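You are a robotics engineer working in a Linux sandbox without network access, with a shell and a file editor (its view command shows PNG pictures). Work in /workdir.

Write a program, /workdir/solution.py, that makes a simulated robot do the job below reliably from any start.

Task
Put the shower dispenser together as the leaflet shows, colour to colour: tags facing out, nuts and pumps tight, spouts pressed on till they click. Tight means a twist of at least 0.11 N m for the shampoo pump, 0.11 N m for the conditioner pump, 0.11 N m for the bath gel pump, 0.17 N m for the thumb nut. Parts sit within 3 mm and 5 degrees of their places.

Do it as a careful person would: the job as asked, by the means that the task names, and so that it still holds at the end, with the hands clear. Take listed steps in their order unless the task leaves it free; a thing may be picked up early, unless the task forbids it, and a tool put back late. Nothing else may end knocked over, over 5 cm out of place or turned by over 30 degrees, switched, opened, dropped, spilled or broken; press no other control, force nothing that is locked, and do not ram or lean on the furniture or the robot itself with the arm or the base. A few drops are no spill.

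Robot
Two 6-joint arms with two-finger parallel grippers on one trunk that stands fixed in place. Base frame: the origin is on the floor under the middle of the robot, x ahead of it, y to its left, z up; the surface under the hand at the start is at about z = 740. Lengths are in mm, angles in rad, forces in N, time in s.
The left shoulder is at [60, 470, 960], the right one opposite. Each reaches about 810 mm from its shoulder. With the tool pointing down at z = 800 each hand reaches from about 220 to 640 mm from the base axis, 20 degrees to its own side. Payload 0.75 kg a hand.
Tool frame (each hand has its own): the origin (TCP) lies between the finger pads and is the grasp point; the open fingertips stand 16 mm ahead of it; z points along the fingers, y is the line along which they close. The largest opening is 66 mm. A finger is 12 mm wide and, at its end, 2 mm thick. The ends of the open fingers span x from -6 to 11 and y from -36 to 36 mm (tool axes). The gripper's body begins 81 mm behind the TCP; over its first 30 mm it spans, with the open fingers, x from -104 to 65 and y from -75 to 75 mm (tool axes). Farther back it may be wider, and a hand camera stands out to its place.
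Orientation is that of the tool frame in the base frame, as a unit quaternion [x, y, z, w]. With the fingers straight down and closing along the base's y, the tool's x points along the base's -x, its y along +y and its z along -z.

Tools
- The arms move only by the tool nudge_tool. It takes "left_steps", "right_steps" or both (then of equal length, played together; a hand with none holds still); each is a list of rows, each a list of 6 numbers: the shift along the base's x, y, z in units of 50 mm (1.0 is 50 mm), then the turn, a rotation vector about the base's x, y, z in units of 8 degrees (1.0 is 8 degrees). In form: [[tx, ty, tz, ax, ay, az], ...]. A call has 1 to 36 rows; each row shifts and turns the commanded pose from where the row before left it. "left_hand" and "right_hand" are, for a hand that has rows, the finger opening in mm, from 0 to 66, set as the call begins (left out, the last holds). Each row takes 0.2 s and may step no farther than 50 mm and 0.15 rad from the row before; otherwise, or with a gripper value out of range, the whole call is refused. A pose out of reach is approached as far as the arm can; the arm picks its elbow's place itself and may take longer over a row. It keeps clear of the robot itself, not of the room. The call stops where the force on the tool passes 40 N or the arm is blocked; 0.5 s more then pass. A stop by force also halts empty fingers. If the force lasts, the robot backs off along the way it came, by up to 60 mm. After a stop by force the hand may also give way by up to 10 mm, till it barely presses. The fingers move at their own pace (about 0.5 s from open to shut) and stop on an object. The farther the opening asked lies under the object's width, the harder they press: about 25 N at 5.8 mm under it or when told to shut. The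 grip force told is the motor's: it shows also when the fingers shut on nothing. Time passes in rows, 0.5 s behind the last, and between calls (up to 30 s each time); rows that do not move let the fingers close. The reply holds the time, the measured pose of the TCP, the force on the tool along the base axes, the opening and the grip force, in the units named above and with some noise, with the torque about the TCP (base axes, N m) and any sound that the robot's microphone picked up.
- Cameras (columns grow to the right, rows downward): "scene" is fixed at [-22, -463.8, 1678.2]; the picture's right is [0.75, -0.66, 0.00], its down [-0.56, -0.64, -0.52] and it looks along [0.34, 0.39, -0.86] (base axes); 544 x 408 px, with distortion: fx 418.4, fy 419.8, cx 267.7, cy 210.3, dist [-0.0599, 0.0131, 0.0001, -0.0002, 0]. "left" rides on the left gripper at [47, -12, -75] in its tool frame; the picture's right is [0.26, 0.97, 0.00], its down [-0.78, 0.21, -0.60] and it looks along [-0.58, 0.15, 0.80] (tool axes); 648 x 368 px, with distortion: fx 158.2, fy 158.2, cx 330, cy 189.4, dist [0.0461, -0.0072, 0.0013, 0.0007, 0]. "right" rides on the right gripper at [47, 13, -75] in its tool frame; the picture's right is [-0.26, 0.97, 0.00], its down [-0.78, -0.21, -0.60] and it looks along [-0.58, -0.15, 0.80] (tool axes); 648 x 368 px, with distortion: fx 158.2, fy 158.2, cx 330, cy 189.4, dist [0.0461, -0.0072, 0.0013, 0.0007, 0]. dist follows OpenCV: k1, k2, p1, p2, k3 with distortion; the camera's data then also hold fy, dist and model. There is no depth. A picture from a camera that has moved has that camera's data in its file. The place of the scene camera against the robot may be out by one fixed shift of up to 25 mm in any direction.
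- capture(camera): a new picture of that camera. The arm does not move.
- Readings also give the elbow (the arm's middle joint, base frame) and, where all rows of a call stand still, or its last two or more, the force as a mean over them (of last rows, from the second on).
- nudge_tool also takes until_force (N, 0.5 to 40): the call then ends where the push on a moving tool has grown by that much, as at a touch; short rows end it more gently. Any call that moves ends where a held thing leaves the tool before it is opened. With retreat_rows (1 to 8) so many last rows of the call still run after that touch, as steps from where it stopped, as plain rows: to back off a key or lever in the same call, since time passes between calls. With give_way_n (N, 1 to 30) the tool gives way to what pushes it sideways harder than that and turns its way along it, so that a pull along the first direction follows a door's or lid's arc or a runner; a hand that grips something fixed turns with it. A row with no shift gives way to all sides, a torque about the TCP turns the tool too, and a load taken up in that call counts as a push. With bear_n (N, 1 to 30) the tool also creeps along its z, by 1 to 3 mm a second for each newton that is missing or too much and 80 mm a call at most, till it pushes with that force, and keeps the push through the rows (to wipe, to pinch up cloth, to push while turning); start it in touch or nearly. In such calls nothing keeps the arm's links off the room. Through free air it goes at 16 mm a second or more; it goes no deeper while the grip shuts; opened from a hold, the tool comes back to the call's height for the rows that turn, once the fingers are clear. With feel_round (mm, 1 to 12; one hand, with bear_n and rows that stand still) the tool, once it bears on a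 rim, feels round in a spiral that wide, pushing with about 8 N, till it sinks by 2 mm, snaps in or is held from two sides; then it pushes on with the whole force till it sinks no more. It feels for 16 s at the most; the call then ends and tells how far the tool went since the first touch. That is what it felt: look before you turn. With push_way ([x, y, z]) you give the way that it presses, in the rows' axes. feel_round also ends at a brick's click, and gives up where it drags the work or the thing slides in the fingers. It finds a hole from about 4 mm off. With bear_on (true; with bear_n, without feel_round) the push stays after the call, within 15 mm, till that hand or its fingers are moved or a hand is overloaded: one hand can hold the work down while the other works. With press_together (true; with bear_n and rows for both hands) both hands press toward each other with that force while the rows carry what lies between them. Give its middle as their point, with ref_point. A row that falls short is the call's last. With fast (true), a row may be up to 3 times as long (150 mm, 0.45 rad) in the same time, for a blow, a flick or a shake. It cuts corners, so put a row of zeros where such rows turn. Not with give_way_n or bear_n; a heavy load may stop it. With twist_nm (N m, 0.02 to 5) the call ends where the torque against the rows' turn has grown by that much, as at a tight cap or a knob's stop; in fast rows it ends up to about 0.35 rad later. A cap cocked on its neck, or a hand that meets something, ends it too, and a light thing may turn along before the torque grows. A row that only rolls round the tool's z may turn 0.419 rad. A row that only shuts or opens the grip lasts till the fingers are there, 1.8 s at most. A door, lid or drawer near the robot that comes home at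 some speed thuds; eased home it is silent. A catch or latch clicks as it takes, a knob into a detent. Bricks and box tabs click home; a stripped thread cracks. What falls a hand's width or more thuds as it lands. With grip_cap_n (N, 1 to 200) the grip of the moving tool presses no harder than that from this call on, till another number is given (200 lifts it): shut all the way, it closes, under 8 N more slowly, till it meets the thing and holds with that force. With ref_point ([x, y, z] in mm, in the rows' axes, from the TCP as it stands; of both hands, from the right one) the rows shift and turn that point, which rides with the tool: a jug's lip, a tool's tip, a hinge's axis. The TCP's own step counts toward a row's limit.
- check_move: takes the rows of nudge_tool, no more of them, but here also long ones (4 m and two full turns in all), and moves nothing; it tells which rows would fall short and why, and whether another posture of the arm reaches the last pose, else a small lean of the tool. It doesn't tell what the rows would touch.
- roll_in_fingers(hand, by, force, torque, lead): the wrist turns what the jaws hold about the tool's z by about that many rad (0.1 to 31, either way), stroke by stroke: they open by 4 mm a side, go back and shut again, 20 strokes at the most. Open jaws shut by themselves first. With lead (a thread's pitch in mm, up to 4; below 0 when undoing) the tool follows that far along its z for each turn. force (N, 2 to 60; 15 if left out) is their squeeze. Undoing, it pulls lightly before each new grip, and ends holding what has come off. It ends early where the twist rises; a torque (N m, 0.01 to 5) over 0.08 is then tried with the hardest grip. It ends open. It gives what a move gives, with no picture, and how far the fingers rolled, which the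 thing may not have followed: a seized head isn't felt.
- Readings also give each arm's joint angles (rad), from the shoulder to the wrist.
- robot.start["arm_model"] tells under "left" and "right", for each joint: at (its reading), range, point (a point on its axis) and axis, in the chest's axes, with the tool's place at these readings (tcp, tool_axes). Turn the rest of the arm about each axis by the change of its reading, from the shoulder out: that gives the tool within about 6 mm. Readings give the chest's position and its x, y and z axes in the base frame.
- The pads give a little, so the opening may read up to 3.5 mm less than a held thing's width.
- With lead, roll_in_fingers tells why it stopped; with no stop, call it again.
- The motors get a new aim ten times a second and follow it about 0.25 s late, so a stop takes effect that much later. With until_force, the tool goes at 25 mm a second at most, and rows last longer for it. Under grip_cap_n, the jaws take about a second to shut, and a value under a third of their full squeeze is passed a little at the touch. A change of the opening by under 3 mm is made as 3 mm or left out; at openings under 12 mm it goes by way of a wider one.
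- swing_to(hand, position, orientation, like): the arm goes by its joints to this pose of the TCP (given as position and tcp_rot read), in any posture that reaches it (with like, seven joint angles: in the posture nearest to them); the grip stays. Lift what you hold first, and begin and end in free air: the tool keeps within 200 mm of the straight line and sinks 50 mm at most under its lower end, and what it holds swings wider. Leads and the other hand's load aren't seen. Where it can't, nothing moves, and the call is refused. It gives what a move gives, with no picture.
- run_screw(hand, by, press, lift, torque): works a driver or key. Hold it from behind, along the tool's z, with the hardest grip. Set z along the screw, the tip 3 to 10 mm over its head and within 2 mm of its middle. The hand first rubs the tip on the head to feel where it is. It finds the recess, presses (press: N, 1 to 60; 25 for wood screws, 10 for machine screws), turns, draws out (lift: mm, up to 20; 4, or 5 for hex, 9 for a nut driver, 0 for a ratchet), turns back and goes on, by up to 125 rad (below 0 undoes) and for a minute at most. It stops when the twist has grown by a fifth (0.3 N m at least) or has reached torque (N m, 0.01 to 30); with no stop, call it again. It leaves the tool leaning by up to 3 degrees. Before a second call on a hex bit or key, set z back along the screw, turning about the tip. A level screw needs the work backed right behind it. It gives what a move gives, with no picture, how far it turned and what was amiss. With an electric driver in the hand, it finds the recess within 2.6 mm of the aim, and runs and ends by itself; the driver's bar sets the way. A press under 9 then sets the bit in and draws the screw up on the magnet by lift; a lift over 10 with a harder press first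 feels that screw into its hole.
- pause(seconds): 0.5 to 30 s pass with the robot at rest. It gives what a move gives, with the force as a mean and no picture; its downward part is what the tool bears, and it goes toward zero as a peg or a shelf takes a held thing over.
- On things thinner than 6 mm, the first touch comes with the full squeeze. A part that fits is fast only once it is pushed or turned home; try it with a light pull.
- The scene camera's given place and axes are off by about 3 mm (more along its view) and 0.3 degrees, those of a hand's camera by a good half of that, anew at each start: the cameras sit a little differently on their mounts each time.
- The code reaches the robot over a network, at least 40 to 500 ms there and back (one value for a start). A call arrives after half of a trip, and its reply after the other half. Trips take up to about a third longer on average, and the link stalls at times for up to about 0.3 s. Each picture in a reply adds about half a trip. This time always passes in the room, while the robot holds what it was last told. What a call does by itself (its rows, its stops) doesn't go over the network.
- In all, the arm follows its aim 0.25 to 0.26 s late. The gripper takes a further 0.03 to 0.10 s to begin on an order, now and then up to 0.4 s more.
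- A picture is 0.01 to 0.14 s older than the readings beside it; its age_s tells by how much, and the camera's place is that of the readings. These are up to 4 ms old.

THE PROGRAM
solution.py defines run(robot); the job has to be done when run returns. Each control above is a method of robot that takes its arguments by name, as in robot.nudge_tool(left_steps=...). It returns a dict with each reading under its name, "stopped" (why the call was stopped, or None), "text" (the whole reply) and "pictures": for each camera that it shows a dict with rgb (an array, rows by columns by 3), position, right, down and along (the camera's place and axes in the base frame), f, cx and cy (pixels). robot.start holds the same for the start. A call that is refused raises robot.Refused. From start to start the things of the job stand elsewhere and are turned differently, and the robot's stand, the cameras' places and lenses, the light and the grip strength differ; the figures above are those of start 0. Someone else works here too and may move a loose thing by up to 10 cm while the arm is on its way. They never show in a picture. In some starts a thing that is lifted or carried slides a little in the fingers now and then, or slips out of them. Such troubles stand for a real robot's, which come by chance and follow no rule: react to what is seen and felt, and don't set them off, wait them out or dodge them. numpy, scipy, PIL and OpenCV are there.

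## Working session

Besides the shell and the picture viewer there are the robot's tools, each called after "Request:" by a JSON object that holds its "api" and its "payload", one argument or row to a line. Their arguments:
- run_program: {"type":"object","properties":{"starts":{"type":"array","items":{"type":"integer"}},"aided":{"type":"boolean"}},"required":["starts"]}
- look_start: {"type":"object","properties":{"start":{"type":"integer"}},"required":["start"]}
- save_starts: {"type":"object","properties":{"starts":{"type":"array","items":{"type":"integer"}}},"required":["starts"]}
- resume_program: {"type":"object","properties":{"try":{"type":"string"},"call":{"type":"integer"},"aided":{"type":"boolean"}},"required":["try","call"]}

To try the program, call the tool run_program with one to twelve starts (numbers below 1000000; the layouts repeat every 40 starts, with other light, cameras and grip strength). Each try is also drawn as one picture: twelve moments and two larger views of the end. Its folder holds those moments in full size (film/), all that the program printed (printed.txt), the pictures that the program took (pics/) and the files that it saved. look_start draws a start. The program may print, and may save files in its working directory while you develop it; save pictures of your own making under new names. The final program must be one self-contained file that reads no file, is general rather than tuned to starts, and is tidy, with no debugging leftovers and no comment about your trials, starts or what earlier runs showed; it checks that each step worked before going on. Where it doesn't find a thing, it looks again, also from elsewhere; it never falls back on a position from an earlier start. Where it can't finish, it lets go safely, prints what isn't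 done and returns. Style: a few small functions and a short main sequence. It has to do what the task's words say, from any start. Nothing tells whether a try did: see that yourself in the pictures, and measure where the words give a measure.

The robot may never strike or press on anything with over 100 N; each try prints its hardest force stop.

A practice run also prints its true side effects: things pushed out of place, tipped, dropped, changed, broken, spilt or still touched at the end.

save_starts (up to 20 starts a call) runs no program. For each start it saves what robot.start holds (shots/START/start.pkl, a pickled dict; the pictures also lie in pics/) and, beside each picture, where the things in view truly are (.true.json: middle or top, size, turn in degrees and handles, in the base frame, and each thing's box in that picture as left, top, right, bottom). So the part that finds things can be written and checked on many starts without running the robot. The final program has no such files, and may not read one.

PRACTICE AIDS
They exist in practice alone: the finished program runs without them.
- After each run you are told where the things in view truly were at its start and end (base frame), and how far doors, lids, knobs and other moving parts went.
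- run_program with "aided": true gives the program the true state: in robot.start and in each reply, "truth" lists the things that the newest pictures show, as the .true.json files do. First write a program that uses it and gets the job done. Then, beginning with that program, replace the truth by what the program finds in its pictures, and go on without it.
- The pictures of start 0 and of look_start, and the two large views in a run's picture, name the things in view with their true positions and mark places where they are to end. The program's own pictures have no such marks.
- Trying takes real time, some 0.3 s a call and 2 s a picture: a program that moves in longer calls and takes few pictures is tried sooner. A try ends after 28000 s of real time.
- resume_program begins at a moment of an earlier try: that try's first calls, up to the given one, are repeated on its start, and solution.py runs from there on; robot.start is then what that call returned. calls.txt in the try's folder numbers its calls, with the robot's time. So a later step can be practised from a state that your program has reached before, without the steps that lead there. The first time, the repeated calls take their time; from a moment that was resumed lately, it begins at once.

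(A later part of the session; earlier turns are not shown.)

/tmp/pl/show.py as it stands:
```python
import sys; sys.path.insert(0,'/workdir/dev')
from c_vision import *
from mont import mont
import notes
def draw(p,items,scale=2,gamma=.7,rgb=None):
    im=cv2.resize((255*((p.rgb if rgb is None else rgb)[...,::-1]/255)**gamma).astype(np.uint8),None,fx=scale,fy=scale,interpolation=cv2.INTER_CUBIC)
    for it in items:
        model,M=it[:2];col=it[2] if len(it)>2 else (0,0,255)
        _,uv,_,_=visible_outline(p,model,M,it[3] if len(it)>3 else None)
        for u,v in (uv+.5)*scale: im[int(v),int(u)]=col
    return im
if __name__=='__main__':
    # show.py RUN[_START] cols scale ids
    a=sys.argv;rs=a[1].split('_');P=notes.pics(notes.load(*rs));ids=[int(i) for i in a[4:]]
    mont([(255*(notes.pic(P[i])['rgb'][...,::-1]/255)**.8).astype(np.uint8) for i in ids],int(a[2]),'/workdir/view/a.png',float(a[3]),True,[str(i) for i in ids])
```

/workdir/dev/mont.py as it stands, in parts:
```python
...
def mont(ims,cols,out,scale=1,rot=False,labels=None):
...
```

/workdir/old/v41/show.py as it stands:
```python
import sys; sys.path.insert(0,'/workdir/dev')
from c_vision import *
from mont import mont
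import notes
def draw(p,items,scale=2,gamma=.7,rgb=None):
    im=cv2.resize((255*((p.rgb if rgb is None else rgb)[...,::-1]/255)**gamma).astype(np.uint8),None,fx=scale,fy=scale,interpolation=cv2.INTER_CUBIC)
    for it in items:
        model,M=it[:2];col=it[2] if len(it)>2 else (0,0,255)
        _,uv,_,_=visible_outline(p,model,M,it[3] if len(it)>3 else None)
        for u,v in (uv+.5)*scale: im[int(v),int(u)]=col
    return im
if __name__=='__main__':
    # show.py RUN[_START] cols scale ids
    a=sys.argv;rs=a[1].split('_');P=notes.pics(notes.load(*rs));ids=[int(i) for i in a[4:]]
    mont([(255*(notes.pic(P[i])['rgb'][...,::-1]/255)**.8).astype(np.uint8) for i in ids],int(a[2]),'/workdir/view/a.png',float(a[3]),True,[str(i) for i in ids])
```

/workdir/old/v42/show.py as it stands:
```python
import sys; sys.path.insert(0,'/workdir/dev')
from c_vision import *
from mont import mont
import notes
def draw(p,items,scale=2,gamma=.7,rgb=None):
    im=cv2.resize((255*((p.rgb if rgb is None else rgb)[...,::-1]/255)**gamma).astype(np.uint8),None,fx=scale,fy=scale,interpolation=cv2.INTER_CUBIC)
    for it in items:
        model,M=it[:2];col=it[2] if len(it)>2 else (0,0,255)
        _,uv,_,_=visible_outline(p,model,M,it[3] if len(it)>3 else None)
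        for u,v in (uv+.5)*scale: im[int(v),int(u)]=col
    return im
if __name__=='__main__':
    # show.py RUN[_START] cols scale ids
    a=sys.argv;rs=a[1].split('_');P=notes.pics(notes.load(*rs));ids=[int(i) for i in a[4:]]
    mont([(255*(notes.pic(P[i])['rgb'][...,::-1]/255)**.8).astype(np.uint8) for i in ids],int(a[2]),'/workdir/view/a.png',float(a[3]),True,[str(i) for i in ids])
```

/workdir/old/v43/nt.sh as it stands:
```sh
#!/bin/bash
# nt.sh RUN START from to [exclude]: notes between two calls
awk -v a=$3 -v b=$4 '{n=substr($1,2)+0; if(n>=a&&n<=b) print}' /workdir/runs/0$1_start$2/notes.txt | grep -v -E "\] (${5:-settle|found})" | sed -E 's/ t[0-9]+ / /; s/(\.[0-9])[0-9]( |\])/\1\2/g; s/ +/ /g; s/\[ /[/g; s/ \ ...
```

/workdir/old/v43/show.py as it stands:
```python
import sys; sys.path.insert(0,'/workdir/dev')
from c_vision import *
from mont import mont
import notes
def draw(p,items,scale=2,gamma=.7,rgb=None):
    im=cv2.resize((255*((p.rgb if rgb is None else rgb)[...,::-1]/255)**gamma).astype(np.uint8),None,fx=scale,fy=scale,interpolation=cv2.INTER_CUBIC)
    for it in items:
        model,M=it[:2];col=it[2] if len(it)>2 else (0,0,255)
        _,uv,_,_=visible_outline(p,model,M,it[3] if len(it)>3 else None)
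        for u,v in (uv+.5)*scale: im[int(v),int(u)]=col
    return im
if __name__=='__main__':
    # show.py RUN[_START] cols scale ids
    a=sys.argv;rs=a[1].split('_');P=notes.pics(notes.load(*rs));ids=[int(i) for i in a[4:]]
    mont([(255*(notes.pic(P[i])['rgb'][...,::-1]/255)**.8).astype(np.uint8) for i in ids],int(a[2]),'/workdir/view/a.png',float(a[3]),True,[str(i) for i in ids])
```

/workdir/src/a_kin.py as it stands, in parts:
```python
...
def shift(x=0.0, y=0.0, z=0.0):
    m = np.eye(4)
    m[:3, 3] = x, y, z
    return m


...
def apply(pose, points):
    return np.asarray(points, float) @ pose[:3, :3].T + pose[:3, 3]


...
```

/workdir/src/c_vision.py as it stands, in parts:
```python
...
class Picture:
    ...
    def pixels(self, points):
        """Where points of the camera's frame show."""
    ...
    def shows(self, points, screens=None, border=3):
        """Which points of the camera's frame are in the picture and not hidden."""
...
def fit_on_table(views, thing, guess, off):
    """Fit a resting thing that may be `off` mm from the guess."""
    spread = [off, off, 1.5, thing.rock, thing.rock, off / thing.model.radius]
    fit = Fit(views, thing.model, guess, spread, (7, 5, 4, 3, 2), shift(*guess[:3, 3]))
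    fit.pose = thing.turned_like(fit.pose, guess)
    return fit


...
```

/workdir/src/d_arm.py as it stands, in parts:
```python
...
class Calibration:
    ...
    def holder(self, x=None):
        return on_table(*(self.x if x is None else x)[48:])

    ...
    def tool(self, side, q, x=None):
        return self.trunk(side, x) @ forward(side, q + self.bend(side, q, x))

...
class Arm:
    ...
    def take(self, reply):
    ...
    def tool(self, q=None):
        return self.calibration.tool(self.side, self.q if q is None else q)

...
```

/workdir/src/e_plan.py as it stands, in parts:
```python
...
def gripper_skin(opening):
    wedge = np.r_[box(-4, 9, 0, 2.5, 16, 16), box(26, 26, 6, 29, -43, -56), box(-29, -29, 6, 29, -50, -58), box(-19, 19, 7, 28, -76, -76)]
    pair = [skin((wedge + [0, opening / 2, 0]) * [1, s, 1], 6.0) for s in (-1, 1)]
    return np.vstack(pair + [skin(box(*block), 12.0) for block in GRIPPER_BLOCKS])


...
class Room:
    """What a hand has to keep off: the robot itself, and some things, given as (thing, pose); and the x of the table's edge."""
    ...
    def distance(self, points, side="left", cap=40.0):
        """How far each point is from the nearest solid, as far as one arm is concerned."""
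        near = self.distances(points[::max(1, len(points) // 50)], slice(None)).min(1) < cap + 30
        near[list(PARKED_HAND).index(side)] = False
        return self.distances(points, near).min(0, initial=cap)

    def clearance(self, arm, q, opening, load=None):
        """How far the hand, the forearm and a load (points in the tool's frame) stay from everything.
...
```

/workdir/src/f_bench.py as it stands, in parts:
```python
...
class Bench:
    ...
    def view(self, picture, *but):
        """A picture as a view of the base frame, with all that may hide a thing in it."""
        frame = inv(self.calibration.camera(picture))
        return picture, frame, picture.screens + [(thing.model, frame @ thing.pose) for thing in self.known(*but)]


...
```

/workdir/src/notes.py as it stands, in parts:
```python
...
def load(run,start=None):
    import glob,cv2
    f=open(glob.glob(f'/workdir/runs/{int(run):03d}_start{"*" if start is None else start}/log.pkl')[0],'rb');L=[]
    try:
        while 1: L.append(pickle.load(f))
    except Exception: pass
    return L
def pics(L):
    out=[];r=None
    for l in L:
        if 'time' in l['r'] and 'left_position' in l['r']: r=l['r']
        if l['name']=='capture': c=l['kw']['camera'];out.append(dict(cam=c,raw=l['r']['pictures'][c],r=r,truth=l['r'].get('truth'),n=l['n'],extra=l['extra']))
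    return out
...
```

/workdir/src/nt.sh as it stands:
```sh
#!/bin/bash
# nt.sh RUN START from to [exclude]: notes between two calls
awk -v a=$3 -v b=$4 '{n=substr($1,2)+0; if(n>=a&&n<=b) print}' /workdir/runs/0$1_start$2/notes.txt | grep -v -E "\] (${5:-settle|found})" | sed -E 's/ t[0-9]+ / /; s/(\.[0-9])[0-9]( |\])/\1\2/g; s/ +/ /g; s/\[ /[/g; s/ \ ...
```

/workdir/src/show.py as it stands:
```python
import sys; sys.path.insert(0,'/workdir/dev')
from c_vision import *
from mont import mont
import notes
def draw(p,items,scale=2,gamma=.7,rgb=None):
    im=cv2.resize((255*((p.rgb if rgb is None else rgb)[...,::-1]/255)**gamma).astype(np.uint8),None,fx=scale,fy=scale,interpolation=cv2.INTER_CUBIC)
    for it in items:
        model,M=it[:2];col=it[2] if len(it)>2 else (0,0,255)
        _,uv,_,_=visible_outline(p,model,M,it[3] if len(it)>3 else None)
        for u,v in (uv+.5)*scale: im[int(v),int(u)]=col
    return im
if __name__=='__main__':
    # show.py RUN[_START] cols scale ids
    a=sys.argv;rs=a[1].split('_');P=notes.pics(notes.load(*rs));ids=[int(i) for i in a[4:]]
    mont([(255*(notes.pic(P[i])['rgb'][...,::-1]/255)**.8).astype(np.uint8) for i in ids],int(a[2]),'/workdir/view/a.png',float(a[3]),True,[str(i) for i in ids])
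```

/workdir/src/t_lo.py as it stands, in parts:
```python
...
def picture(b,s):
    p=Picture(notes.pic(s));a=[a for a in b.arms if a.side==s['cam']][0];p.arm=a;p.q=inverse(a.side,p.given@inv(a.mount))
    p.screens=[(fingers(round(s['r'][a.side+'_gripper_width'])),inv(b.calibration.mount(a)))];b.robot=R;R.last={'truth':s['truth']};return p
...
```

View /workdir/view/a.png

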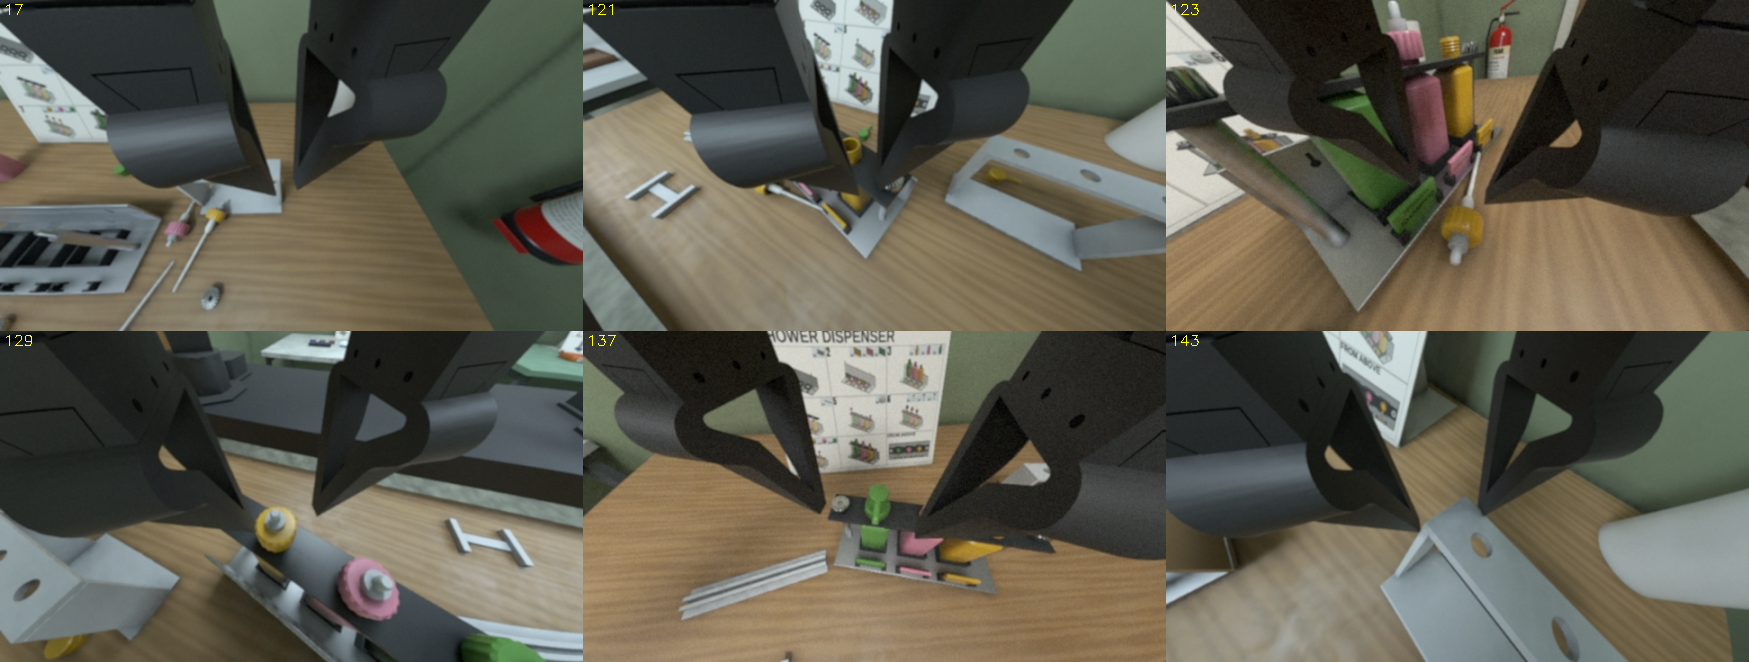

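```bash
cd /workdir/src; cat t_lo.py; cat notes.py | head -80
```

```text
from ck import *
from data import jq
class R: last={}
def picture(b,s):
    p=Picture(notes.pic(s));a=[a for a in b.arms if a.side==s['cam']][0];p.arm=a;p.q=inverse(a.side,p.given@inv(a.mount))
    p.screens=[(fingers(round(s['r'][a.side+'_gripper_width'])),inv(b.calibration.mount(a)))];b.robot=R;R.last={'truth':s['truth']};return p
if __name__=='__main__':
    b,H=pickle.load(open('/workdir/runs/046_start142/tk_703.pkl','rb'));notes.STATE['H']=H;P=notes.pics(notes.load(46,142));t=named(b,'conditioner spout');good=named(ck(46,142,0),t.name).pose
    for i in(123,126,136,145,157):
        for old in(good,shift(*good[:3,3])@turn(2,1)@t.rests[1]):
            t.pose=old;locate(b,picture(b,P[i]),t)
import numpy as np,time
np.set_printoptions(precision=2,suppress=True,linewidth=200)
STATE=dict(f=None,t=0,n=0,pic=-1)
def note(*a):
    s=' '.join(f'{x:.2f}' if isinstance(x,(float,np.floating)) else str(x) for x in a)
    if STATE['f']: print(f"[{STATE['n']} t{STATE['t']:.0f} p{STATE['pic']}]",s,file=STATE['f'],flush=True)
    else: print(s)
import pickle
class Logged:
    """wraps the robot; every call and its reply go to log.pkl"""
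    def __init__(s,robot):
        s._r=robot;s.start=robot.start;s.Refused=robot.Refused;s.f=open('log.pkl','wb');STATE['f']=open('notes.txt','w');s.truth={}
        s._keep('start',{},robot.start)
    def _keep(s,name,kw,r):
        import cv2
        STATE['t']=r.get('time',STATE['t'])
        if name=='capture': STATE['pic']+=1
        out={k:v for k,v in r.items() if k not in('pictures','arm_model')}
        if name=='capture': out['pictures']={c:{**p,'rgb':cv2.imencode('.png',p['rgb'],[cv2.IMWRITE_PNG_COMPRESSION,1])[1]} for c,p in r['pictures'].items()}
        pickle.dump(dict(name=name,kw=kw,r=out,n=STATE['n'],extra=STATE.pop('extra',None)),s.f);s.f.flush()
        s.last=r
    def __getattr__(s,name):
        def call(**kw):
            r=getattr(s._r,name)(**kw);STATE['n']+=1;s._keep(name,kw,r);return r
        return call
def load(run,start=None):
    import glob,cv2
    f=open(glob.glob(f'/workdir/runs/{int(run):03d}_start{"*" if start is None else start}/log.pkl')[0],'rb');L=[]
    try:
        while 1: L.append(pickle.load(f))
    except Exception: pass
    return L
def pics(L):
    out=[];r=None
    for l in L:
        if 'time' in l['r'] and 'left_position' in l['r']: r=l['r']
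        if l['name']=='capture': c=l['kw']['camera'];out.append(dict(cam=c,raw=l['r']['pictures'][c],r=r,truth=l['r'].get('truth'),n=l['n'],extra=l['extra']))
    return out
def pic(s):
    import cv2
    return {**s['raw'],'rgb':cv2.imdecode(s['raw']['rgb'],1)}
OFF={'holder':(0,0,69),'refill':(0,0,69),'tag':(0,0,17),'plate':(0,0,3),'nut':(0,0,6),'pump':(0,0,-37),'spout':(0,-13,10)}
def compare(bench,thing,pose):
    """truth minus estimate, in the holder's frame"""
    from a_kin import apply,on_table,inv,DEG,yaw_of
    T=bench.robot.last.get('truth');T=T['things'] if isinstance(T,dict) else (T or [])
    for t in T:
        if t['name']=='dispenser holder': STATE['H']=on_table(*t['centre'][:2],t['yaw']*DEG)
    c=[t for t in T if t['name']==thing.name]
    if not c or 'H' not in STATE: return ''
    L=inv(bench.calibration.holder())@pose;e=apply(L,OFF[thing.name.split()[-1]]);t=min(c,key=lambda t:np.linalg.norm(apply(inv(STATE['H']),t['centre'])-e))
    return f"TRUE {(apply(inv(STATE['H']),t['centre'])-e).round(1)} yaw {(t['yaw']-(yaw_of(STATE['H'])+yaw_of(L))/DEG+180)%360-180:.0f} tilt {t['tilt']}"
def checkpoint(bench,part):
    r=bench.robot;bench.robot=None
    for a in bench.arms: a.robot=None
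    pickle.dump((bench,STATE.get('H')),open(f"{'ck' if part else 'tk'}_{STATE['n']}.pkl",'wb'));bench.robot=r
    for a in bench.arms: a.robot=r
    if part: note('=====',part.name,'real',round(time.time()-T0))
T0=time.time()
def where(robot,name):
    from a_kin import apply,inv
    T=robot.last.get('truth');T=T['things'] if isinstance(T,dict) else (T or [])
    return ' '.join(f"<{apply(inv(STATE['H']),t['centre']).round()} t{t['tilt']}>" for t in T if t['name']==name)
```

```bash
cd /workdir/src; cat > t.py <<'E'
from t_lo import *
from show import draw,mont
b,H=pickle.load(open('/workdir/runs/056_start224/tk_883.pkl','rb'));P=notes.pics(notes.load(56,224));ims=[];ids=[]
for i,s in enumerate(P):
    if s['cam']=='scene': continue
    p=picture(b,s);v=b.view(p,b.stand);f=fit_on_table([v],b.stand,b.stand.pose,5)
    if f.shown>60: print(i,s['n'],round(f.share,2),f.count,(gap(b.stand.pose,f.pose)/UNITS).round(1)[[0,1,5]],end=' | ')
    if i in(78,104,121,129,138,143): ims.append(draw(p,[(b.stand.model,v[1]@b.stand.pose)],1));ids.append(str(i))
mont(ims,3,'/workdir/view/a.png',.9,True,ids)
E
python3 t.py
```

```text
2 7 0.9 88 [ 2.1 -2.6  0.2] | 3 9 0.8 67 [ 4.6 -4.7 -0.9] | 6 15 0.91 64 [1.6 0.7 0. ] | 7 18 0.81 63 [ 4.1 -2.8  0.9] | 10 24 0.87 55 [ 3.5 -2.   1.3] | 12 28 0.84 137 [ 4.7 -3.9  0.1] | 14 32 0.95 173 [ 3.9 -3.  -0. ] | 16 36 0.96 105 [ 1.8 -1.   0. ] | 17 38 0.84 103 [4.  0.1 0.3] | 18 40 1.0 113 [ 5.2 -0.5 -0.9] | 19 43 0.79 147 [ 2.2 -0.5 -0. ] | 34 98 0.9 98 [ 4.2 -1.6  0.8] | 51 166 0.89 106 [ 1.3 -3.2 -0.2] | 53 182 0.9 99 [ 1.5 -3.2 -0.2] | 67 278 0.97 69 [-0.6 -2.7 -0. ] | 68 291 0.91 107 [ 3.1 -4.8 -0.1] | 70 298 0.67 65 [2.1 0.3 0.4] | 72 314 0.85 84 [1.8 3.9 0.5] | 78 338 0.75 128 [ 2.3 -4.7  1.1] | 79 345 0.69 116 [ 2.7 -3.3  0.4] | 87 453 0.64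 67 [ 3.3 -1.1 -1.7] | 88 462 0.59 57 [ 2.6 -0.6 -1.7] | 89 464 0.96 216 [ 3.3 -2.5  0.1] | 90 477 0.91 192 [ 3.3 -2.2  0.3] | 91 481 0.9 69 [ 2.4 -3.3  0. ] | 95 531 0.68 195 [ 5.4 -2.3  0.3] | 96 540 0.63 156 [ 5.7 -1.9  0.6] | 97 542 0.92 59 [ 2.8 -1.5  0.2] | 98 554 0.87 53 [ 3.1 -4.2  0.1] | 104 620 0.65 141 [ 4.9 -0.7 -1.9] | 105 629 0.59 123 [ 4.7 -0.2 -1.9] | 106 631 0.9 107 [ 2.9 -3.3 -0.1] | 107 646 0.85 78 [ 2.7 -3.7  0. ] | 109 660 0.86 72 [ 2.6 -3.6  0.1] | 110 662 0.89 74 [ 2. -5. -0.] | 112 685 0.44 52 [ 6.9  3.  -0.6] | 113 688 0.47 94 [ 9.7  5.1 -1.5] | 114 691 0.06 9 [-1.9  2.7 -0.1] | 115 693 0.28 54 [7.6 0.8 1.7] | 116 702 0.32 58 [6.9 1.  1.7] | 120 722 0.39 27 [4.5 4.5 2.6] | 121 727 0.21 46 [6.6 1.8 2.6] | 125 743 0.6 38 [5.8 2.5 0.5] | 126 754 0.59 64 [ 6.5  3.  -0.6] | 127 773 0.48 77 [4.5 0.6 1.2] | 128 776 0.51 52 [3.9 1.8 1.2] | 129 779 0.18 20 [3.2 1.9 1.8] | 135 835 0.34 61 [5.9 2.  1.3] | 136 844 0.3 39 [6.5 0.8 0.6] | 143 893 0.02 2 [-0.8 -0.6  0.3] | 144 898 0.06 10 [2.5 0.5 1.3] | 145 900 0.04 3 [-1.5 -0.   0.2] | 146 902 0.32 34 [ 0.7 -1.2  0.8] | 147 904 0.54 35 [ 1.  -0.1  0.1] | 148 906 0.18 32 [ 2.3 -0.6  3.7] | 150 910 0.0 0 [0. 0. 0.] | 151 912 0.27 34 [ 0.7 -1.   0. ] | 152 914 0.18 20 [ 1.2 -0.2  0.5] | 153 917 0.36 68 [ 2.2 -0.8 -0. ] | 
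```

View /workdir/view/a.png

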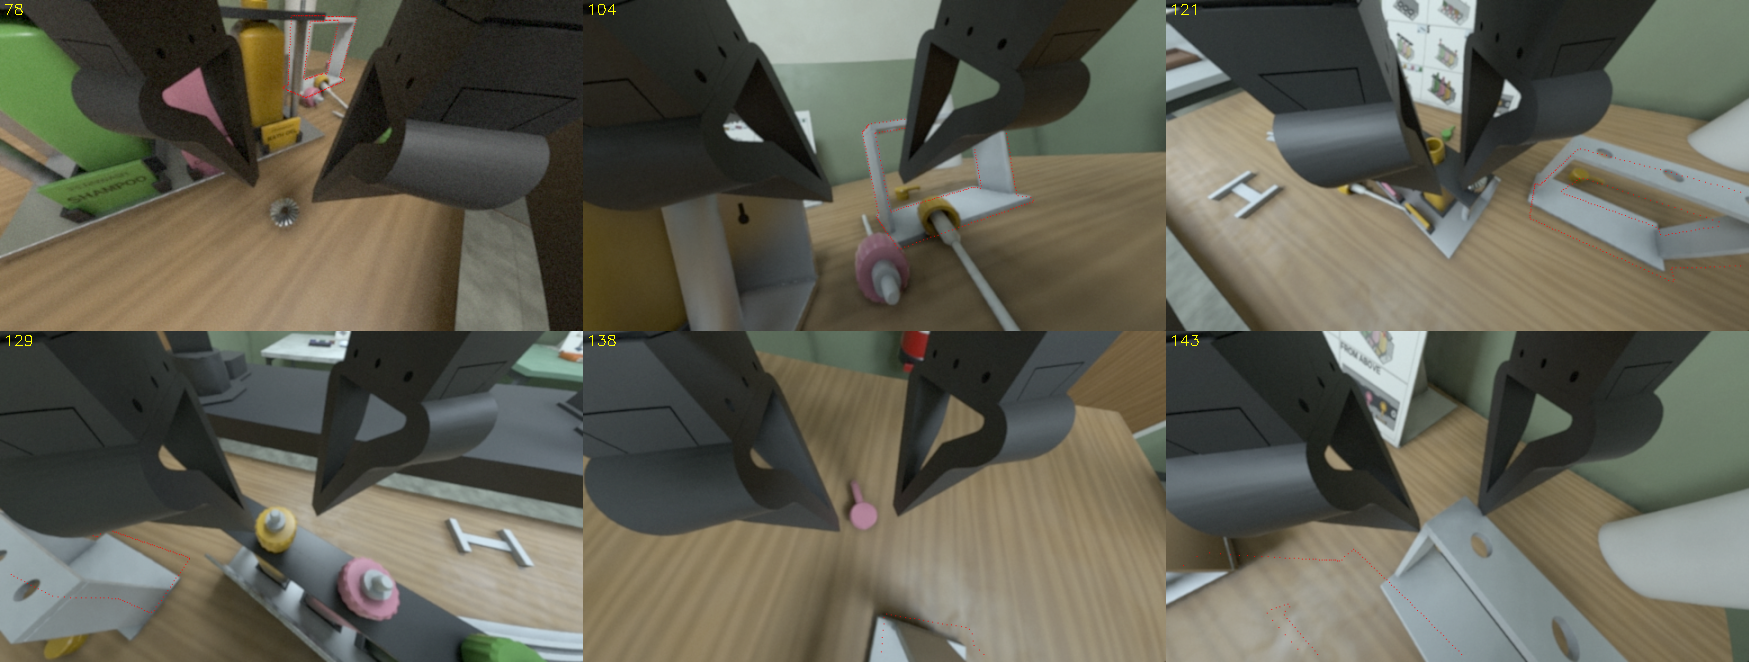

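```bash
cd /workdir/src; ./nt.sh 56 224 683 712 | head -30; cat > t.py <<'E'
from t_lo import *
b,H=pickle.load(open('/workdir/runs/056_start224/ck_683.pkl','rb'));L=notes.load(56,224);a=b.arms[1]
for dx in (0,3.5):
  room=Room([(b.stand,shift(dx,-dx*.7)@b.stand.pose)])
  for l in L[683:704]:
    if 'right_joint angles' in l['r']:
        a.take(l['r']);hand=gripper_skin(2*round(a.opening/2));d=room.distance(apply(a.tool(),hand),'right')
        print(l['n'],round(room.clearance(a,a.q,a.opening),1),hand[d.argmin()].round(),d.min().round(1),l['r']['right_wrist_force'],end=' | ')
  print()
E
python3 t.py; python3 show.py 56_224 2 0.9 112 113 114 115
```

```text
[683 p111] ===== bath gel pump real 1455
[683 p111] chose bath gel pump right 10.1 33 [295. -71.2 762.5] 35.0 400
[685 p112] locate bath gel pump 0.9 206 [11.1 3.3 -0.2 -0.0 -1.0 3.8] TRUE [0.6 -3.2 -1.5] yaw 89 tilt 81
[685 p112] chose bath gel pump right 11.7 33 [295. -68.7 762.5] 51.0 0
[688 p113] locate bath gel pump 0.6 69 [3.0 4.1 1.2 -0.6 -1.2 1.6] TRUE [2.1 -0.6 -2.8] yaw 95 tilt 81
[688 p113] chose bath gel pump right 13.3 33 [295. -71.2 762.5] 35.3 400
[691 p114] locate bath gel pump 0.8 179 [-4.4 -17.2 1.5 1.7 -0.6 -7.0] TRUE [0.6 -2. -6.4] yaw 104 tilt 83
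[691 p114] chose bath gel pump right 11.4 33 [295. -106.2 762.5] 43.0 400
[693 p115] locate bath gel pump 0.8 233 [0.0 1.0 -0.4 0. 0.1 0.3] TRUE [1.5 -1.8 -6.1] yaw 107 tilt 83
[700 p115] grasp 33 30.4 21.0 [2.5 -1. 0.5 1.0 0.8 0.5]
[702 p116] edges 0.6 181
[702 p116] in hand bath gel pump [-2.5 -0.3 4.4 -1.6 5.8 1.9]
[705 p116] set down [3.6 -4.5 18.4 -5.2 -2.3 -0.3]
[707 p116] chose bath gel pump right 3.3 33 [424.8 -125.1 878.] 72.0 0
[709 p117] locate bath gel pump 0.9 185 [-0.9 13.3 -17.8 3.1 2.2 1.0] TRUE [-1.7 -0.1 -0.9] yaw 109 tilt 83
[709 p117] chose bath gel pump right 3.6 33 [424.8 -125.1 878.] 72.0 0
[711 p118] locate bath gel pump 0.8 185 [-0.3 -0.4 1. -0.4 -0.0 -0.0] TRUE [-2.2 0.1 -1.7] yaw 94 tilt 83
683 30.0 [-26. -51. -64.] 40.0 [-8.5, -8.2, -3.6] | 684 0.0 [ -8. -31.   6.] 0.0 [-9.3, -2.2, 37.6] | 686 0.0 [ 9. 24. 16.] 0.0 [-0.3, 0.4, 0.2] | 687 0.0 [-9. 25.  2.] 0.0 [0.8, 1.4, 2.0] | 689 30.0 [  9. -26.  16.] 15.9 [2.0, 2.0, 2.5] | 690 18.4 [  9. -26.  16.] 5.1 [-1.2, 0.5, -4.0] | 692 8.1 [ 18. -38. -14.] 4.0 [-3.1, -4.3, 1.7] | 694 10.4 [ 16. -40. -14.] 10.1 [-3.0, -2.8, 2.2] | 695 9.9 [ 16. -40. -14.] 10.7 [-3.3, -2.3, 2.6] | 696 7.6 [ 16. -40. -14.] 11.3 [-3.2, -2.8, 2.3] | 697 6.2 [ 20. -43. -23.] 11.5 [-3.5, -2.5, 1.9] | 698 5.7 [ 16. -40. -14.] 10.3 [-3.7, -3.0, 3.1] | 699 7.1 [ 20. -43. -23.] 7.5 [-1.9, 0.5, -4.0] | 700 7.2 [ 22. -37. -28.] 12.8 [-0.8, -0.7, 0.1] | 701 5.7 [ 17. -33. -18.] 5.4 [-0.5, -1.4, -3.6] | 703 30.0 [-29. -44. -58.] 40.0 [-4.2, -9.2, 1.4] | 
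683 30.0 [-26. -51. -64.] 40.0 [-8.5, -8.2, -3.6] | 684 0.0 [ -6. -29.  11.] 0.0 [-9.3, -2.2, 37.6] | 686 6.7 [ 7. 24. 16.] 1.3 [-0.3, 0.4, 0.2] | 687 0.0 [-9. 25.  2.] 0.0 [0.8, 1.4, 2.0] | 689 30.0 [  9. -26.  16.] 18.7 [2.0, 2.0, 2.5] | 690 21.6 [  9. -26.  16.] 5.2 [-1.2, 0.5, -4.0] | 692 12.4 [ 18. -38. -14.] 7.5 [-3.1, -4.3, 1.7] | 694 13.5 [ 16. -40. -14.] 11.3 [-3.0, -2.8, 2.2] | 695 9.9 [ 16. -40. -14.] 11.9 [-3.3, -2.3, 2.6] | 696 7.6 [ 16. -40. -14.] 12.8 [-3.2, -2.8, 2.3] | 697 6.2 [ 16. -40. -14.] 12.9 [-3.5, -2.5, 1.9] | 698 5.7 [ 16. -40. -14.] 11.7 [-3.7, -3.0, 3.1] | 699 7.1 [ 16. -40. -14.] 9.0 [-1.9, 0.5, -4.0] | 700 7.2 [-4. 15. 16.] 13.6 [-0.8, -0.7, 0.1] | 701 9.2 [ 18. -30. -14.] 7.5 [-0.5, -1.4, -3.6] | 703 30.0 [-29. -44. -58.] 40.0 [-4.2, -9.2, 1.4] | 
```

View /workdir/view/a.png

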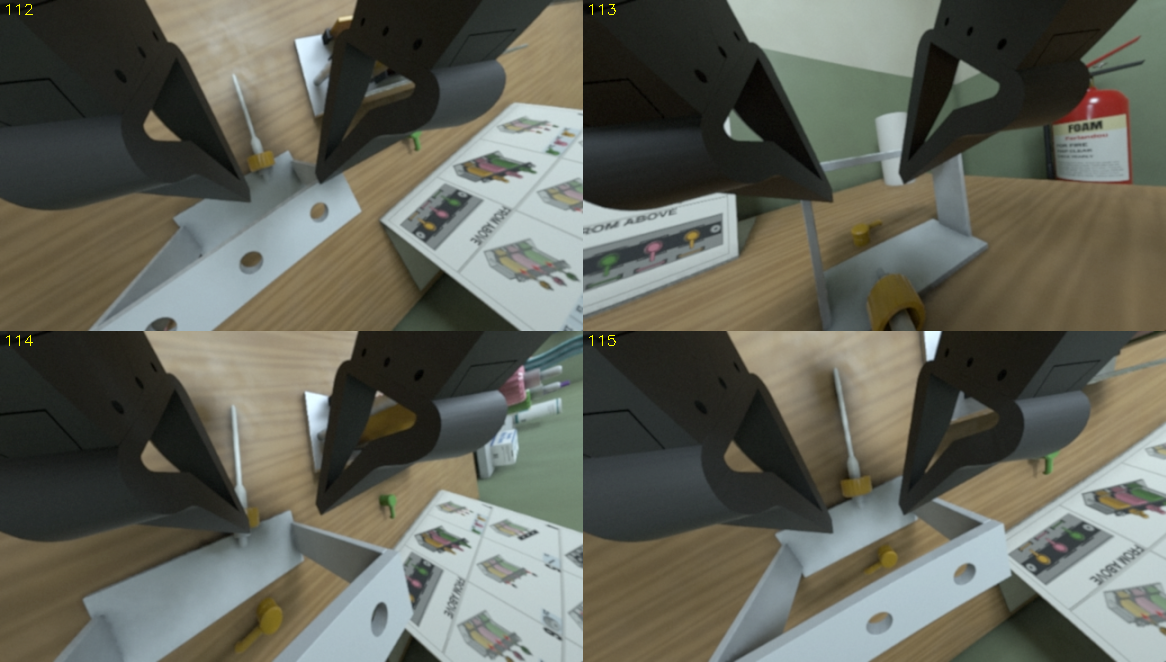

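```bash
cd /workdir/src; cat > t_arr.py <<'E'
from data import *
import glob,sys
out=[]
for d in sorted(glob.glob('/workdir/runs/05[046]_start*/log.pkl')):
    run,s=d.split('/')[-2].split('_start');L=notes.load(run,s);cmd={k:np.array(L[0]['r'][k+'_position'],float) for k in('left','right')};big=[]
    for l in L:
        if l['name']!='nudge_tool': continue
        for k in cmd:
            if k+'_steps' in l['kw']:
                rows=np.array(l['kw'][k+'_steps']);cmd[k]=cmd[k]+rows[:,:3].sum(0)*50;p=np.array(l['r'][k+'_position'])
                if l['r']['stopped']: cmd[k]=p;continue
                e=p-cmd[k];f=np.array(l['r'][k+'_wrist_force']);out.append((*e,norm(f)))
                if (norm(e+[0,0,5])>17 or f[2]>22) and len(rows)>3: big.append(f"{l['n']}:{len(rows)}r{e.round().astype(int)}f{f[2]:.0f}")
    if big: print(run,s,' '.join(big[:8]),len(big))
o=np.array(out);print(len(o),np.percentile(o,[.1,1,50,99,99.9],axis=0).round(1))
E
python3 t_arr.py | cut -c1-260
```

```text
050 119 78:5r[ -3   8 -27]f-4 100:4r[ -3   7 -24]f-3 161:7r[ -2   1 -30]f-4 171:8r[ -2   2 -36]f-5 191:7r[  0   1 -25]f-4 245:4r[ -2   2 -27]f-4 276:4r[ -2  -3 -32]f-3 328:5r[-10  -9 -28]f-4 26
050 120 68:6r[ 1 -1 12]f12 95:5r[ -5   5 -31]f-3 123:5r[ -3   7 -27]f-3 151:4r[ -2   7 -21]f-3 160:8r[  0   0 -22]f-6 162:26r[  1   2 -28]f-1 178:7r[ -1   1 -30]f-4 258:4r[  0   2 -23]f-3 27
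050 121 65:6r[ 16 -25   0]f7 66:7r[ 23 -27  -2]f11 67:5r[ 23 -24  -2]f-1 70:4r[ 21 -22  -3]f3 73:12r[ -1  -3 -28]f-3 104:5r[ -6   7 -29]f-3 131:4r[ -5   7 -27]f-4 186:7r[ -1   2 -27]f-4 28
050 122 76:4r[ -6   9 -29]f-3 100:4r[ -5   7 -23]f-3 137:8r[ -5   1 -24]f-6 139:16r[  0   4 -33]f-2 158:7r[ -3   2 -32]f-2 184:7r[ -4   2 -26]f-3 194:8r[ -5   3 -42]f-6 207:32r[ -7   6 -22]f-3 40
050 123 69:11r[ 2  1 13]f2 94:5r[ -4   6 -27]f-3 96:17r[ 1  0 13]f2 121:4r[ -4   7 -22]f-4 159:8r[  1   2 -26]f-5 172:4r[ -3   4 -29]f-3 176:7r[  1   2 -29]f-4 185:9r[ -1   4 -40]f-5 22
050 124 19:9r[  1  -2 -25]f1 21:5r[ -2   0 -22]f-0 27:5r[  1   0 -23]f-0 79:4r[ -6   6 -23]f-2 118:6r[ -6   5 -21]f-2 196:7r[ -3  -1 -26]f-4 225:7r[ -2   0 -23]f-4 234:8r[ -4   0 -32]f-6 42
050 150 64:6r[ 24 -28  -1]f-0 65:8r[ 29 -27  -1]f8 66:4r[ 18 -25 -25]f-0 69:5r[ 28 -22   0]f4 72:12r[ -2  -2 -28]f-3 153:4r[ -4   9 -21]f-4 178:7r[ -3   2 -24]f-3 189:8r[ -3   0 -26]f-6 24
050 151 63:8r[ -6   3 -35]f-6 79:4r[-13  -7 -14]f-4 80:5r[-15 -11 -13]f-4 81:4r[-15 -11 -12]f-2 111:4r[-15  -5 -14]f-3 115:12r[ -3   5 -21]f-3 143:5r[ -7   8 -30]f-3 154:5r[ -9   9 -18]f-3 40
050 154 10:9r[  1   1 -25]f-0 67:4r[ -7   4 -28]f-2 68:4r[ -5   4 -26]f-1 69:4r[ -4   5 -24]f-3 70:4r[ -3   5 -22]f0 76:12r[ -4   4 -24]f-4 94:8r[ -6   3 -21]f-3 104:4r[ -9   5 -25]f-4 66
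050 158 86:4r[ -9   1 -19]f-4 98:4r[  0  10 -29]f-0 99:4r[  0  11 -28]f0 100:4r[  1  11 -27]f1 101:4r[  1  11 -26]f-1 104:11r[ -4   5 -32]f-3 116:5r[ -5  -2 -27]f-3 120:5r[-3  1 14]f15 58
050 182 122:4r[ -4   8 -20]f-3 182:8r[ -2  -1 -32]f-5 188:7r[ -2  -2 -23]f-4 200:4r[ 1  2 14]f17 220:5r[ -7  -6 -21]f-3 224:4r[-4  2 12]f14 259:5r[ -8  -7 -28]f-4 263:5r[ 1  0 13]f17 8
050 189 6:10r[ -2   1 -26]f1 8:5r[  0   1 -24]f0 14:5r[ -1   1 -23]f-1 21:5r[ -2   0 -22]f0 27:5r[ -1  -1 -22]f1 68:4r[ 1  0 13]f25 77:5r[ -7  -5 -20]f-3 90:5r[ -6  -8 -26]f-3 58
054 131 19:9r[ -1   1 -22]f1 66:5r[12 29 -1]f12 67:7r[19 29 -1]f3 68:5r[19 27 -1]f6 72:12r[ -2   2 -26]f-3 86:7r[ -4  -4 -30]f-4 94:7r[ -8   7 -38]f-3 97:5r[ -6   4 -31]f-2 62
054 132 63:8r[ -4   3 -25]f-5 79:4r[ -6   6 -27]f-5 80:4r[ -3   9 -25]f-7 81:4r[ -2  10 -24]f-5 82:4r[ -3   7 -23]f-6 83:4r[ -5   8 -21]f-8 88:4r[-11  -8 -16]f-6 89:4r[-12  -8 -15]f-8 29
054 133 19:9r[ -1  -1 -24]f0 21:5r[  3   0 -22]f0 61:5r[ -3   8 -21]f-4 76:4r[ -1  11 -24]f-7 77:5r[  5  16 -22]f-7 78:5r[  7  19 -21]f-6 79:4r[  7  19 -20]f-6 80:4r[  7  16 -19]f-6 59
054 134 79:4r[ -3   6 -24]f-4 113:19r[ 2 -1 13]f4 149:8r[ -1  -3 -38]f-6 151:11r[ -1  -1 -29]f-1 166:7r[  0  -2 -27]f-2 178:8r[ -3   1 -22]f-7 195:7r[ -3   2 -26]f-4 206:8r[ -5   1 -27]f-6 25
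054 135 19:9r[ -1  -1 -22]f-0 65:4r[-14  -2 -15]f-1 66:4r[-15  -5 -14]f-1 67:4r[-16  -5 -13]f-1 87:30r[ 0 -1 13]f2 88:4r[-4  0 12]f2 89:5r[-2  1 15]f9 182:8r[ -4   1 -28]f-6 21
054 136 19:9r[ -1   0 -26]f2 21:5r[  1   1 -24]f-1 27:5r[  2  -1 -24]f-1 73:4r[ -9  -1 -32]f-8 74:4r[-14  -6 -30]f-6 75:4r[-19  -9 -28]f-7 76:4r[-18 -11 -27]f-6 77:4r[-15  -7 -25]f-7 44
054 137 6:9r[  1   2 -23]f1 75:6r[ 15 -25  -2]f13 76:6r[ 19 -26  -3]f6 77:5r[ 18 -23  -3]f-0 80:4r[ 18 -22  -3]f4 110:5r[ -6   7 -28]f-3 140:4r[ -6   7 -23]f-4 142:14r[ -3   8 -21]f-3 21
054 138 19:9r[  0  -3 -23]f0 60:4r[-10  -3 -19]f-5 61:5r[-13  -9 -18]f-5 62:5r[-15 -10 -17]f-4 63:4r[-15 -13 -16]f-6 64:4r[-13 -12 -15]f-4 65:4r[-13 -11 -14]f-5 66:4r[-11 -12 -14]f-5 26
054 139 14:5r[ -2   1 -22]f0 19:10r[  0  -3 -26]f1 27:5r[  0  -1 -24]f-1 62:8r[ -4   3 -23]f-5 91:6r[ -6   8 -24]f-3 106:5r[ -6  -9 -28]f-2 122:4r[  0 -14 -23]f1 123:6r[  6 -25 -23]f0 52
054 140 79:4r[ -5   8 -27]f-3 112:4r[ -5   7 -26]f-4 148:4r[ -4   8 -26]f-3 164:8r[ -2   3 -26]f-6 178:7r[ -3   1 -22]f-3 214:8r[ -3  -1 -28]f-5 230:6r[ -1   2 -22]f-4 259:4r[ -2   2 -23]f-3 24
054 194 6:9r[  0   3 -25]f-0 14:5r[ -1   0 -22]f0 62:4r[ -3   9 -26]f-6 63:4r[  2  12 -25]f-5 64:4r[  9  15 -23]f-6 65:4r[  6  13 -22]f-4 66:4r[  6  13 -20]f-7 67:4r[  5  12 -18]f-7 53
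054 198 72:7r[ -4  -3 -22]f-4 91:5r[ 0 -1 13]f21 117:4r[ -4   8 -20]f1 120:4r[ -6   8 -33]f-3 148:4r[ -5   8 -27]f-3 180:4r[ -6   9 -23]f-4 193:8r[ -7   1 -38]f-6 207:32r[ -1   7 -28]f0 31
056 205 87:4r[ -7   9 -22]f-2 171:4r[ -5   4 -25]f-2 176:7r[ -3   0 -25]f-2 210:8r[ -3   1 -28]f-6 250:4r[ -1   1 -25]f-3 278:5r[ -3   8 -28]f-3 348:5r[ -8  -3 -29]f-4 427:5r[ 1  1 13]f5 16
056 206 70:5r[ 0  2 14]f14 124:4r[ -5   7 -28]f-3 126:14r[  0   6 -21]f-1 157:4r[ -4   8 -25]f-3 184:4r[ -5   8 -23]f-3 211:7r[ -2   3 -31]f-2 220:8r[ -5   3 -24]f-6 222:19r[ -2   1 -22]f-1 299
056 207 77:5r[ -6   9 -28]f-4 108:4r[ -6   9 -25]f-3 162:7r[ -3   3 -32]f-4 164:18r[ -4  -1 -24]f-1 172:8r[ -3   4 -35]f-6 189:7r[ -2   3 -25]f-3 217:7r[ -3   3 -22]f-4 246:4r[ -4   4 -27]f-3 33
056 208 64:6r[ -6  -6 -36]f-3 98:4r[ -5   7 -28]f-3 127:4r[ -5   7 -20]f-3 181:7r[ -2   1 -27]f-4 203:5r[ 2  2 12]f3 206:8r[ -1   2 -22]f-4 225:5r[ 1  1 14]f2 286:4r[  2   1 -23]f-3 15
056 209 14:5r[ -1   1 -22]f-0 60:4r[ -2   9 -23]f-4 61:4r[  1  16 -22]f-3 62:4r[  7  22 -21]f-4 63:4r[  9  25 -20]f-2 64:4r[  9  23 -19]f-4 65:4r[  7  19 -17]f-2 66:4r[  5  16 -16]f-4 38
056 210 81:4r[ -5   7 -28]f-3 113:4r[ -5   8 -24]f-4 155:8r[ -5   2 -33]f-6 157:17r[ -1   2 -24]f-1 170:7r[ -3   4 -29]f-4 192:7r[ -3   2 -25]f-4 200:8r[ -4   3 -22]f-7 240:4r[ -2   3 -24]f-4 19
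056 221 64:4r[  7 -13   4]f2 65:6r[ 20 -23   4]f9 66:7r[  1 -18 -18]f-7 95:32r[ -2  10 -27]f-2 101:4r[ -6   7 -31]f-3 134:4r[ -7   8 -23]f-3 160:4r[ -7   8 -19]f-2 172:8r[ -5   3 -40]f-6 24
056 223 71:4r[ -6   8 -30]f-4 81:5r[ -6  -9 -22]f-4 121:4r[ -6   8 -29]f-3 140:4r[-1 -2 14]f9 156:20r[ 1  0 15]f3 180:32r[ 0  5 11]f4 192:24r[-2 -1 17]f2 193:4r[-2 -1 16]f2 207
056 224 66:5r[ 2  1 12]f16 68:4r[ -4   9 -20]f-4 81:5r[ -2  -7 -20]f-3 125:4r[ -6   7 -29]f-3 153:4r[ -4   6 -22]f-3 163:8r[ -5   2 -24]f-7 165:24r[ -1   0 -38]f-3 181:7r[ -2   1 -35]f-3 55
056 225 8:5r[  0   1 -23]f0 19:9r[  1  -2 -23]f2 65:5r[ 0  0 15]f14 78:4r[ 1  0 13]f12 88:5r[ -6   8 -19]f-4 106:5r[ 12 -18 -13]f-4 107:5r[ 20 -25 -11]f-2 108:5r[ 23 -28 -11]f-2 30
056 226 19:10r[  1  -2 -26]f2 21:5r[  0   0 -23]f-0 66:5r[ 0 -1 13]f14 79:4r[  3  12 -20]f-5 80:4r[  6  14 -18]f-6 84:12r[ -3   3 -28]f-3 94:4r[  2  11 -20]f-6 95:5r[  6  15 -19]f-5 58
056 228 77:5r[ -5   9 -31]f-3 111:4r[ -5   7 -26]f-3 136:4r[ -5   8 -21]f-3 149:8r[ -2   4 -27]f-6 151:14r[  1   3 -33]f-2 166:7r[ -2   2 -32]f-3 175:23r[  2   3 -29]f-1 194:7r[ -2   3 -27]f-4 19
25397 [[-13.1 -24.2 -37.3   0.4]
 [ -8.9  -7.4 -30.8   0.8]
 [ -0.5   0.4   1.1   4.9]
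 [  7.1   8.6  21.7  17.7]
 [ 21.4  16.1  58.   27.7]]
```

```bash
cd /workdir/src; ./nt.sh 56 206 384 470 "settle|sink|raked|stroke|in hand|edges" | head -20; cat > t.py <<'E'
from t_lo import *
from show import draw,mont
ims=[];ids=[]
for s0,n,c,yaw in((206,386,[648,-184,752],167),(223,518,[275,148,752],-87)):
    b,H=pickle.load(open(f'/workdir/runs/056_start{s0}/tk_{n}.pkl','rb'));P=notes.pics(notes.load(56,s0));k=0
    c=apply(b.calibration.holder()@inv(H),c)
    for i,s in enumerate(P):
        if s['n']<=n or k>=16: continue
        p=picture(b,s);v=b.view(p);x=apply(v[1],[c])
        if p.shows(x,v[2],22)[0] and norm(x)<330:
            u,w=p.pixels(x)[0].astype(int);ims.append(cv2.resize(p.rgb[w-20:w+20,u-20:u+20,::-1],None,fx=5,fy=5,interpolation=cv2.INTER_CUBIC));ids.append(f'{i} {norm(x):.0f}');k+=1
mont(ims,8,'/workdir/view/a.png',1,True,ids)
E
python3 t.py
```

```text
[386 p82] STOPPED stopped in row 11 (right hand): the held thing left the tool
[386 p82] TROUBLE the right arm was stopped: stopped in row 11 (right hand): the held thing left the tool
[419 p97] edge 235.00
[419 p97] found shampoo pump [0.4 0.8] [602.6 -350.0 757.7 75.9 57.3 -83.8]
[419 p97] found conditioner pump [0.6 0.8] [503.5 -524.9 757.9 0.3 83.2 -0.3]
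[419 p97] found bath gel pump [0.5 0.9] [379.4 -338.8 757.5 33. 78.8 -36.8]
[419 p97] found shampoo spout [0.7 0.9] [371.9 -443.3 741.4 -0.1 -0.0 57.4]
[419 p97] found conditioner spout [0.8 0.8] [293.3 -292.7 741.9 -0.0 -0.0 12.4]
[419 p97] found bath gel spout [0.8 0.7] [543.6 -450.7 739.8 -0.0 -0. 81.8]
```

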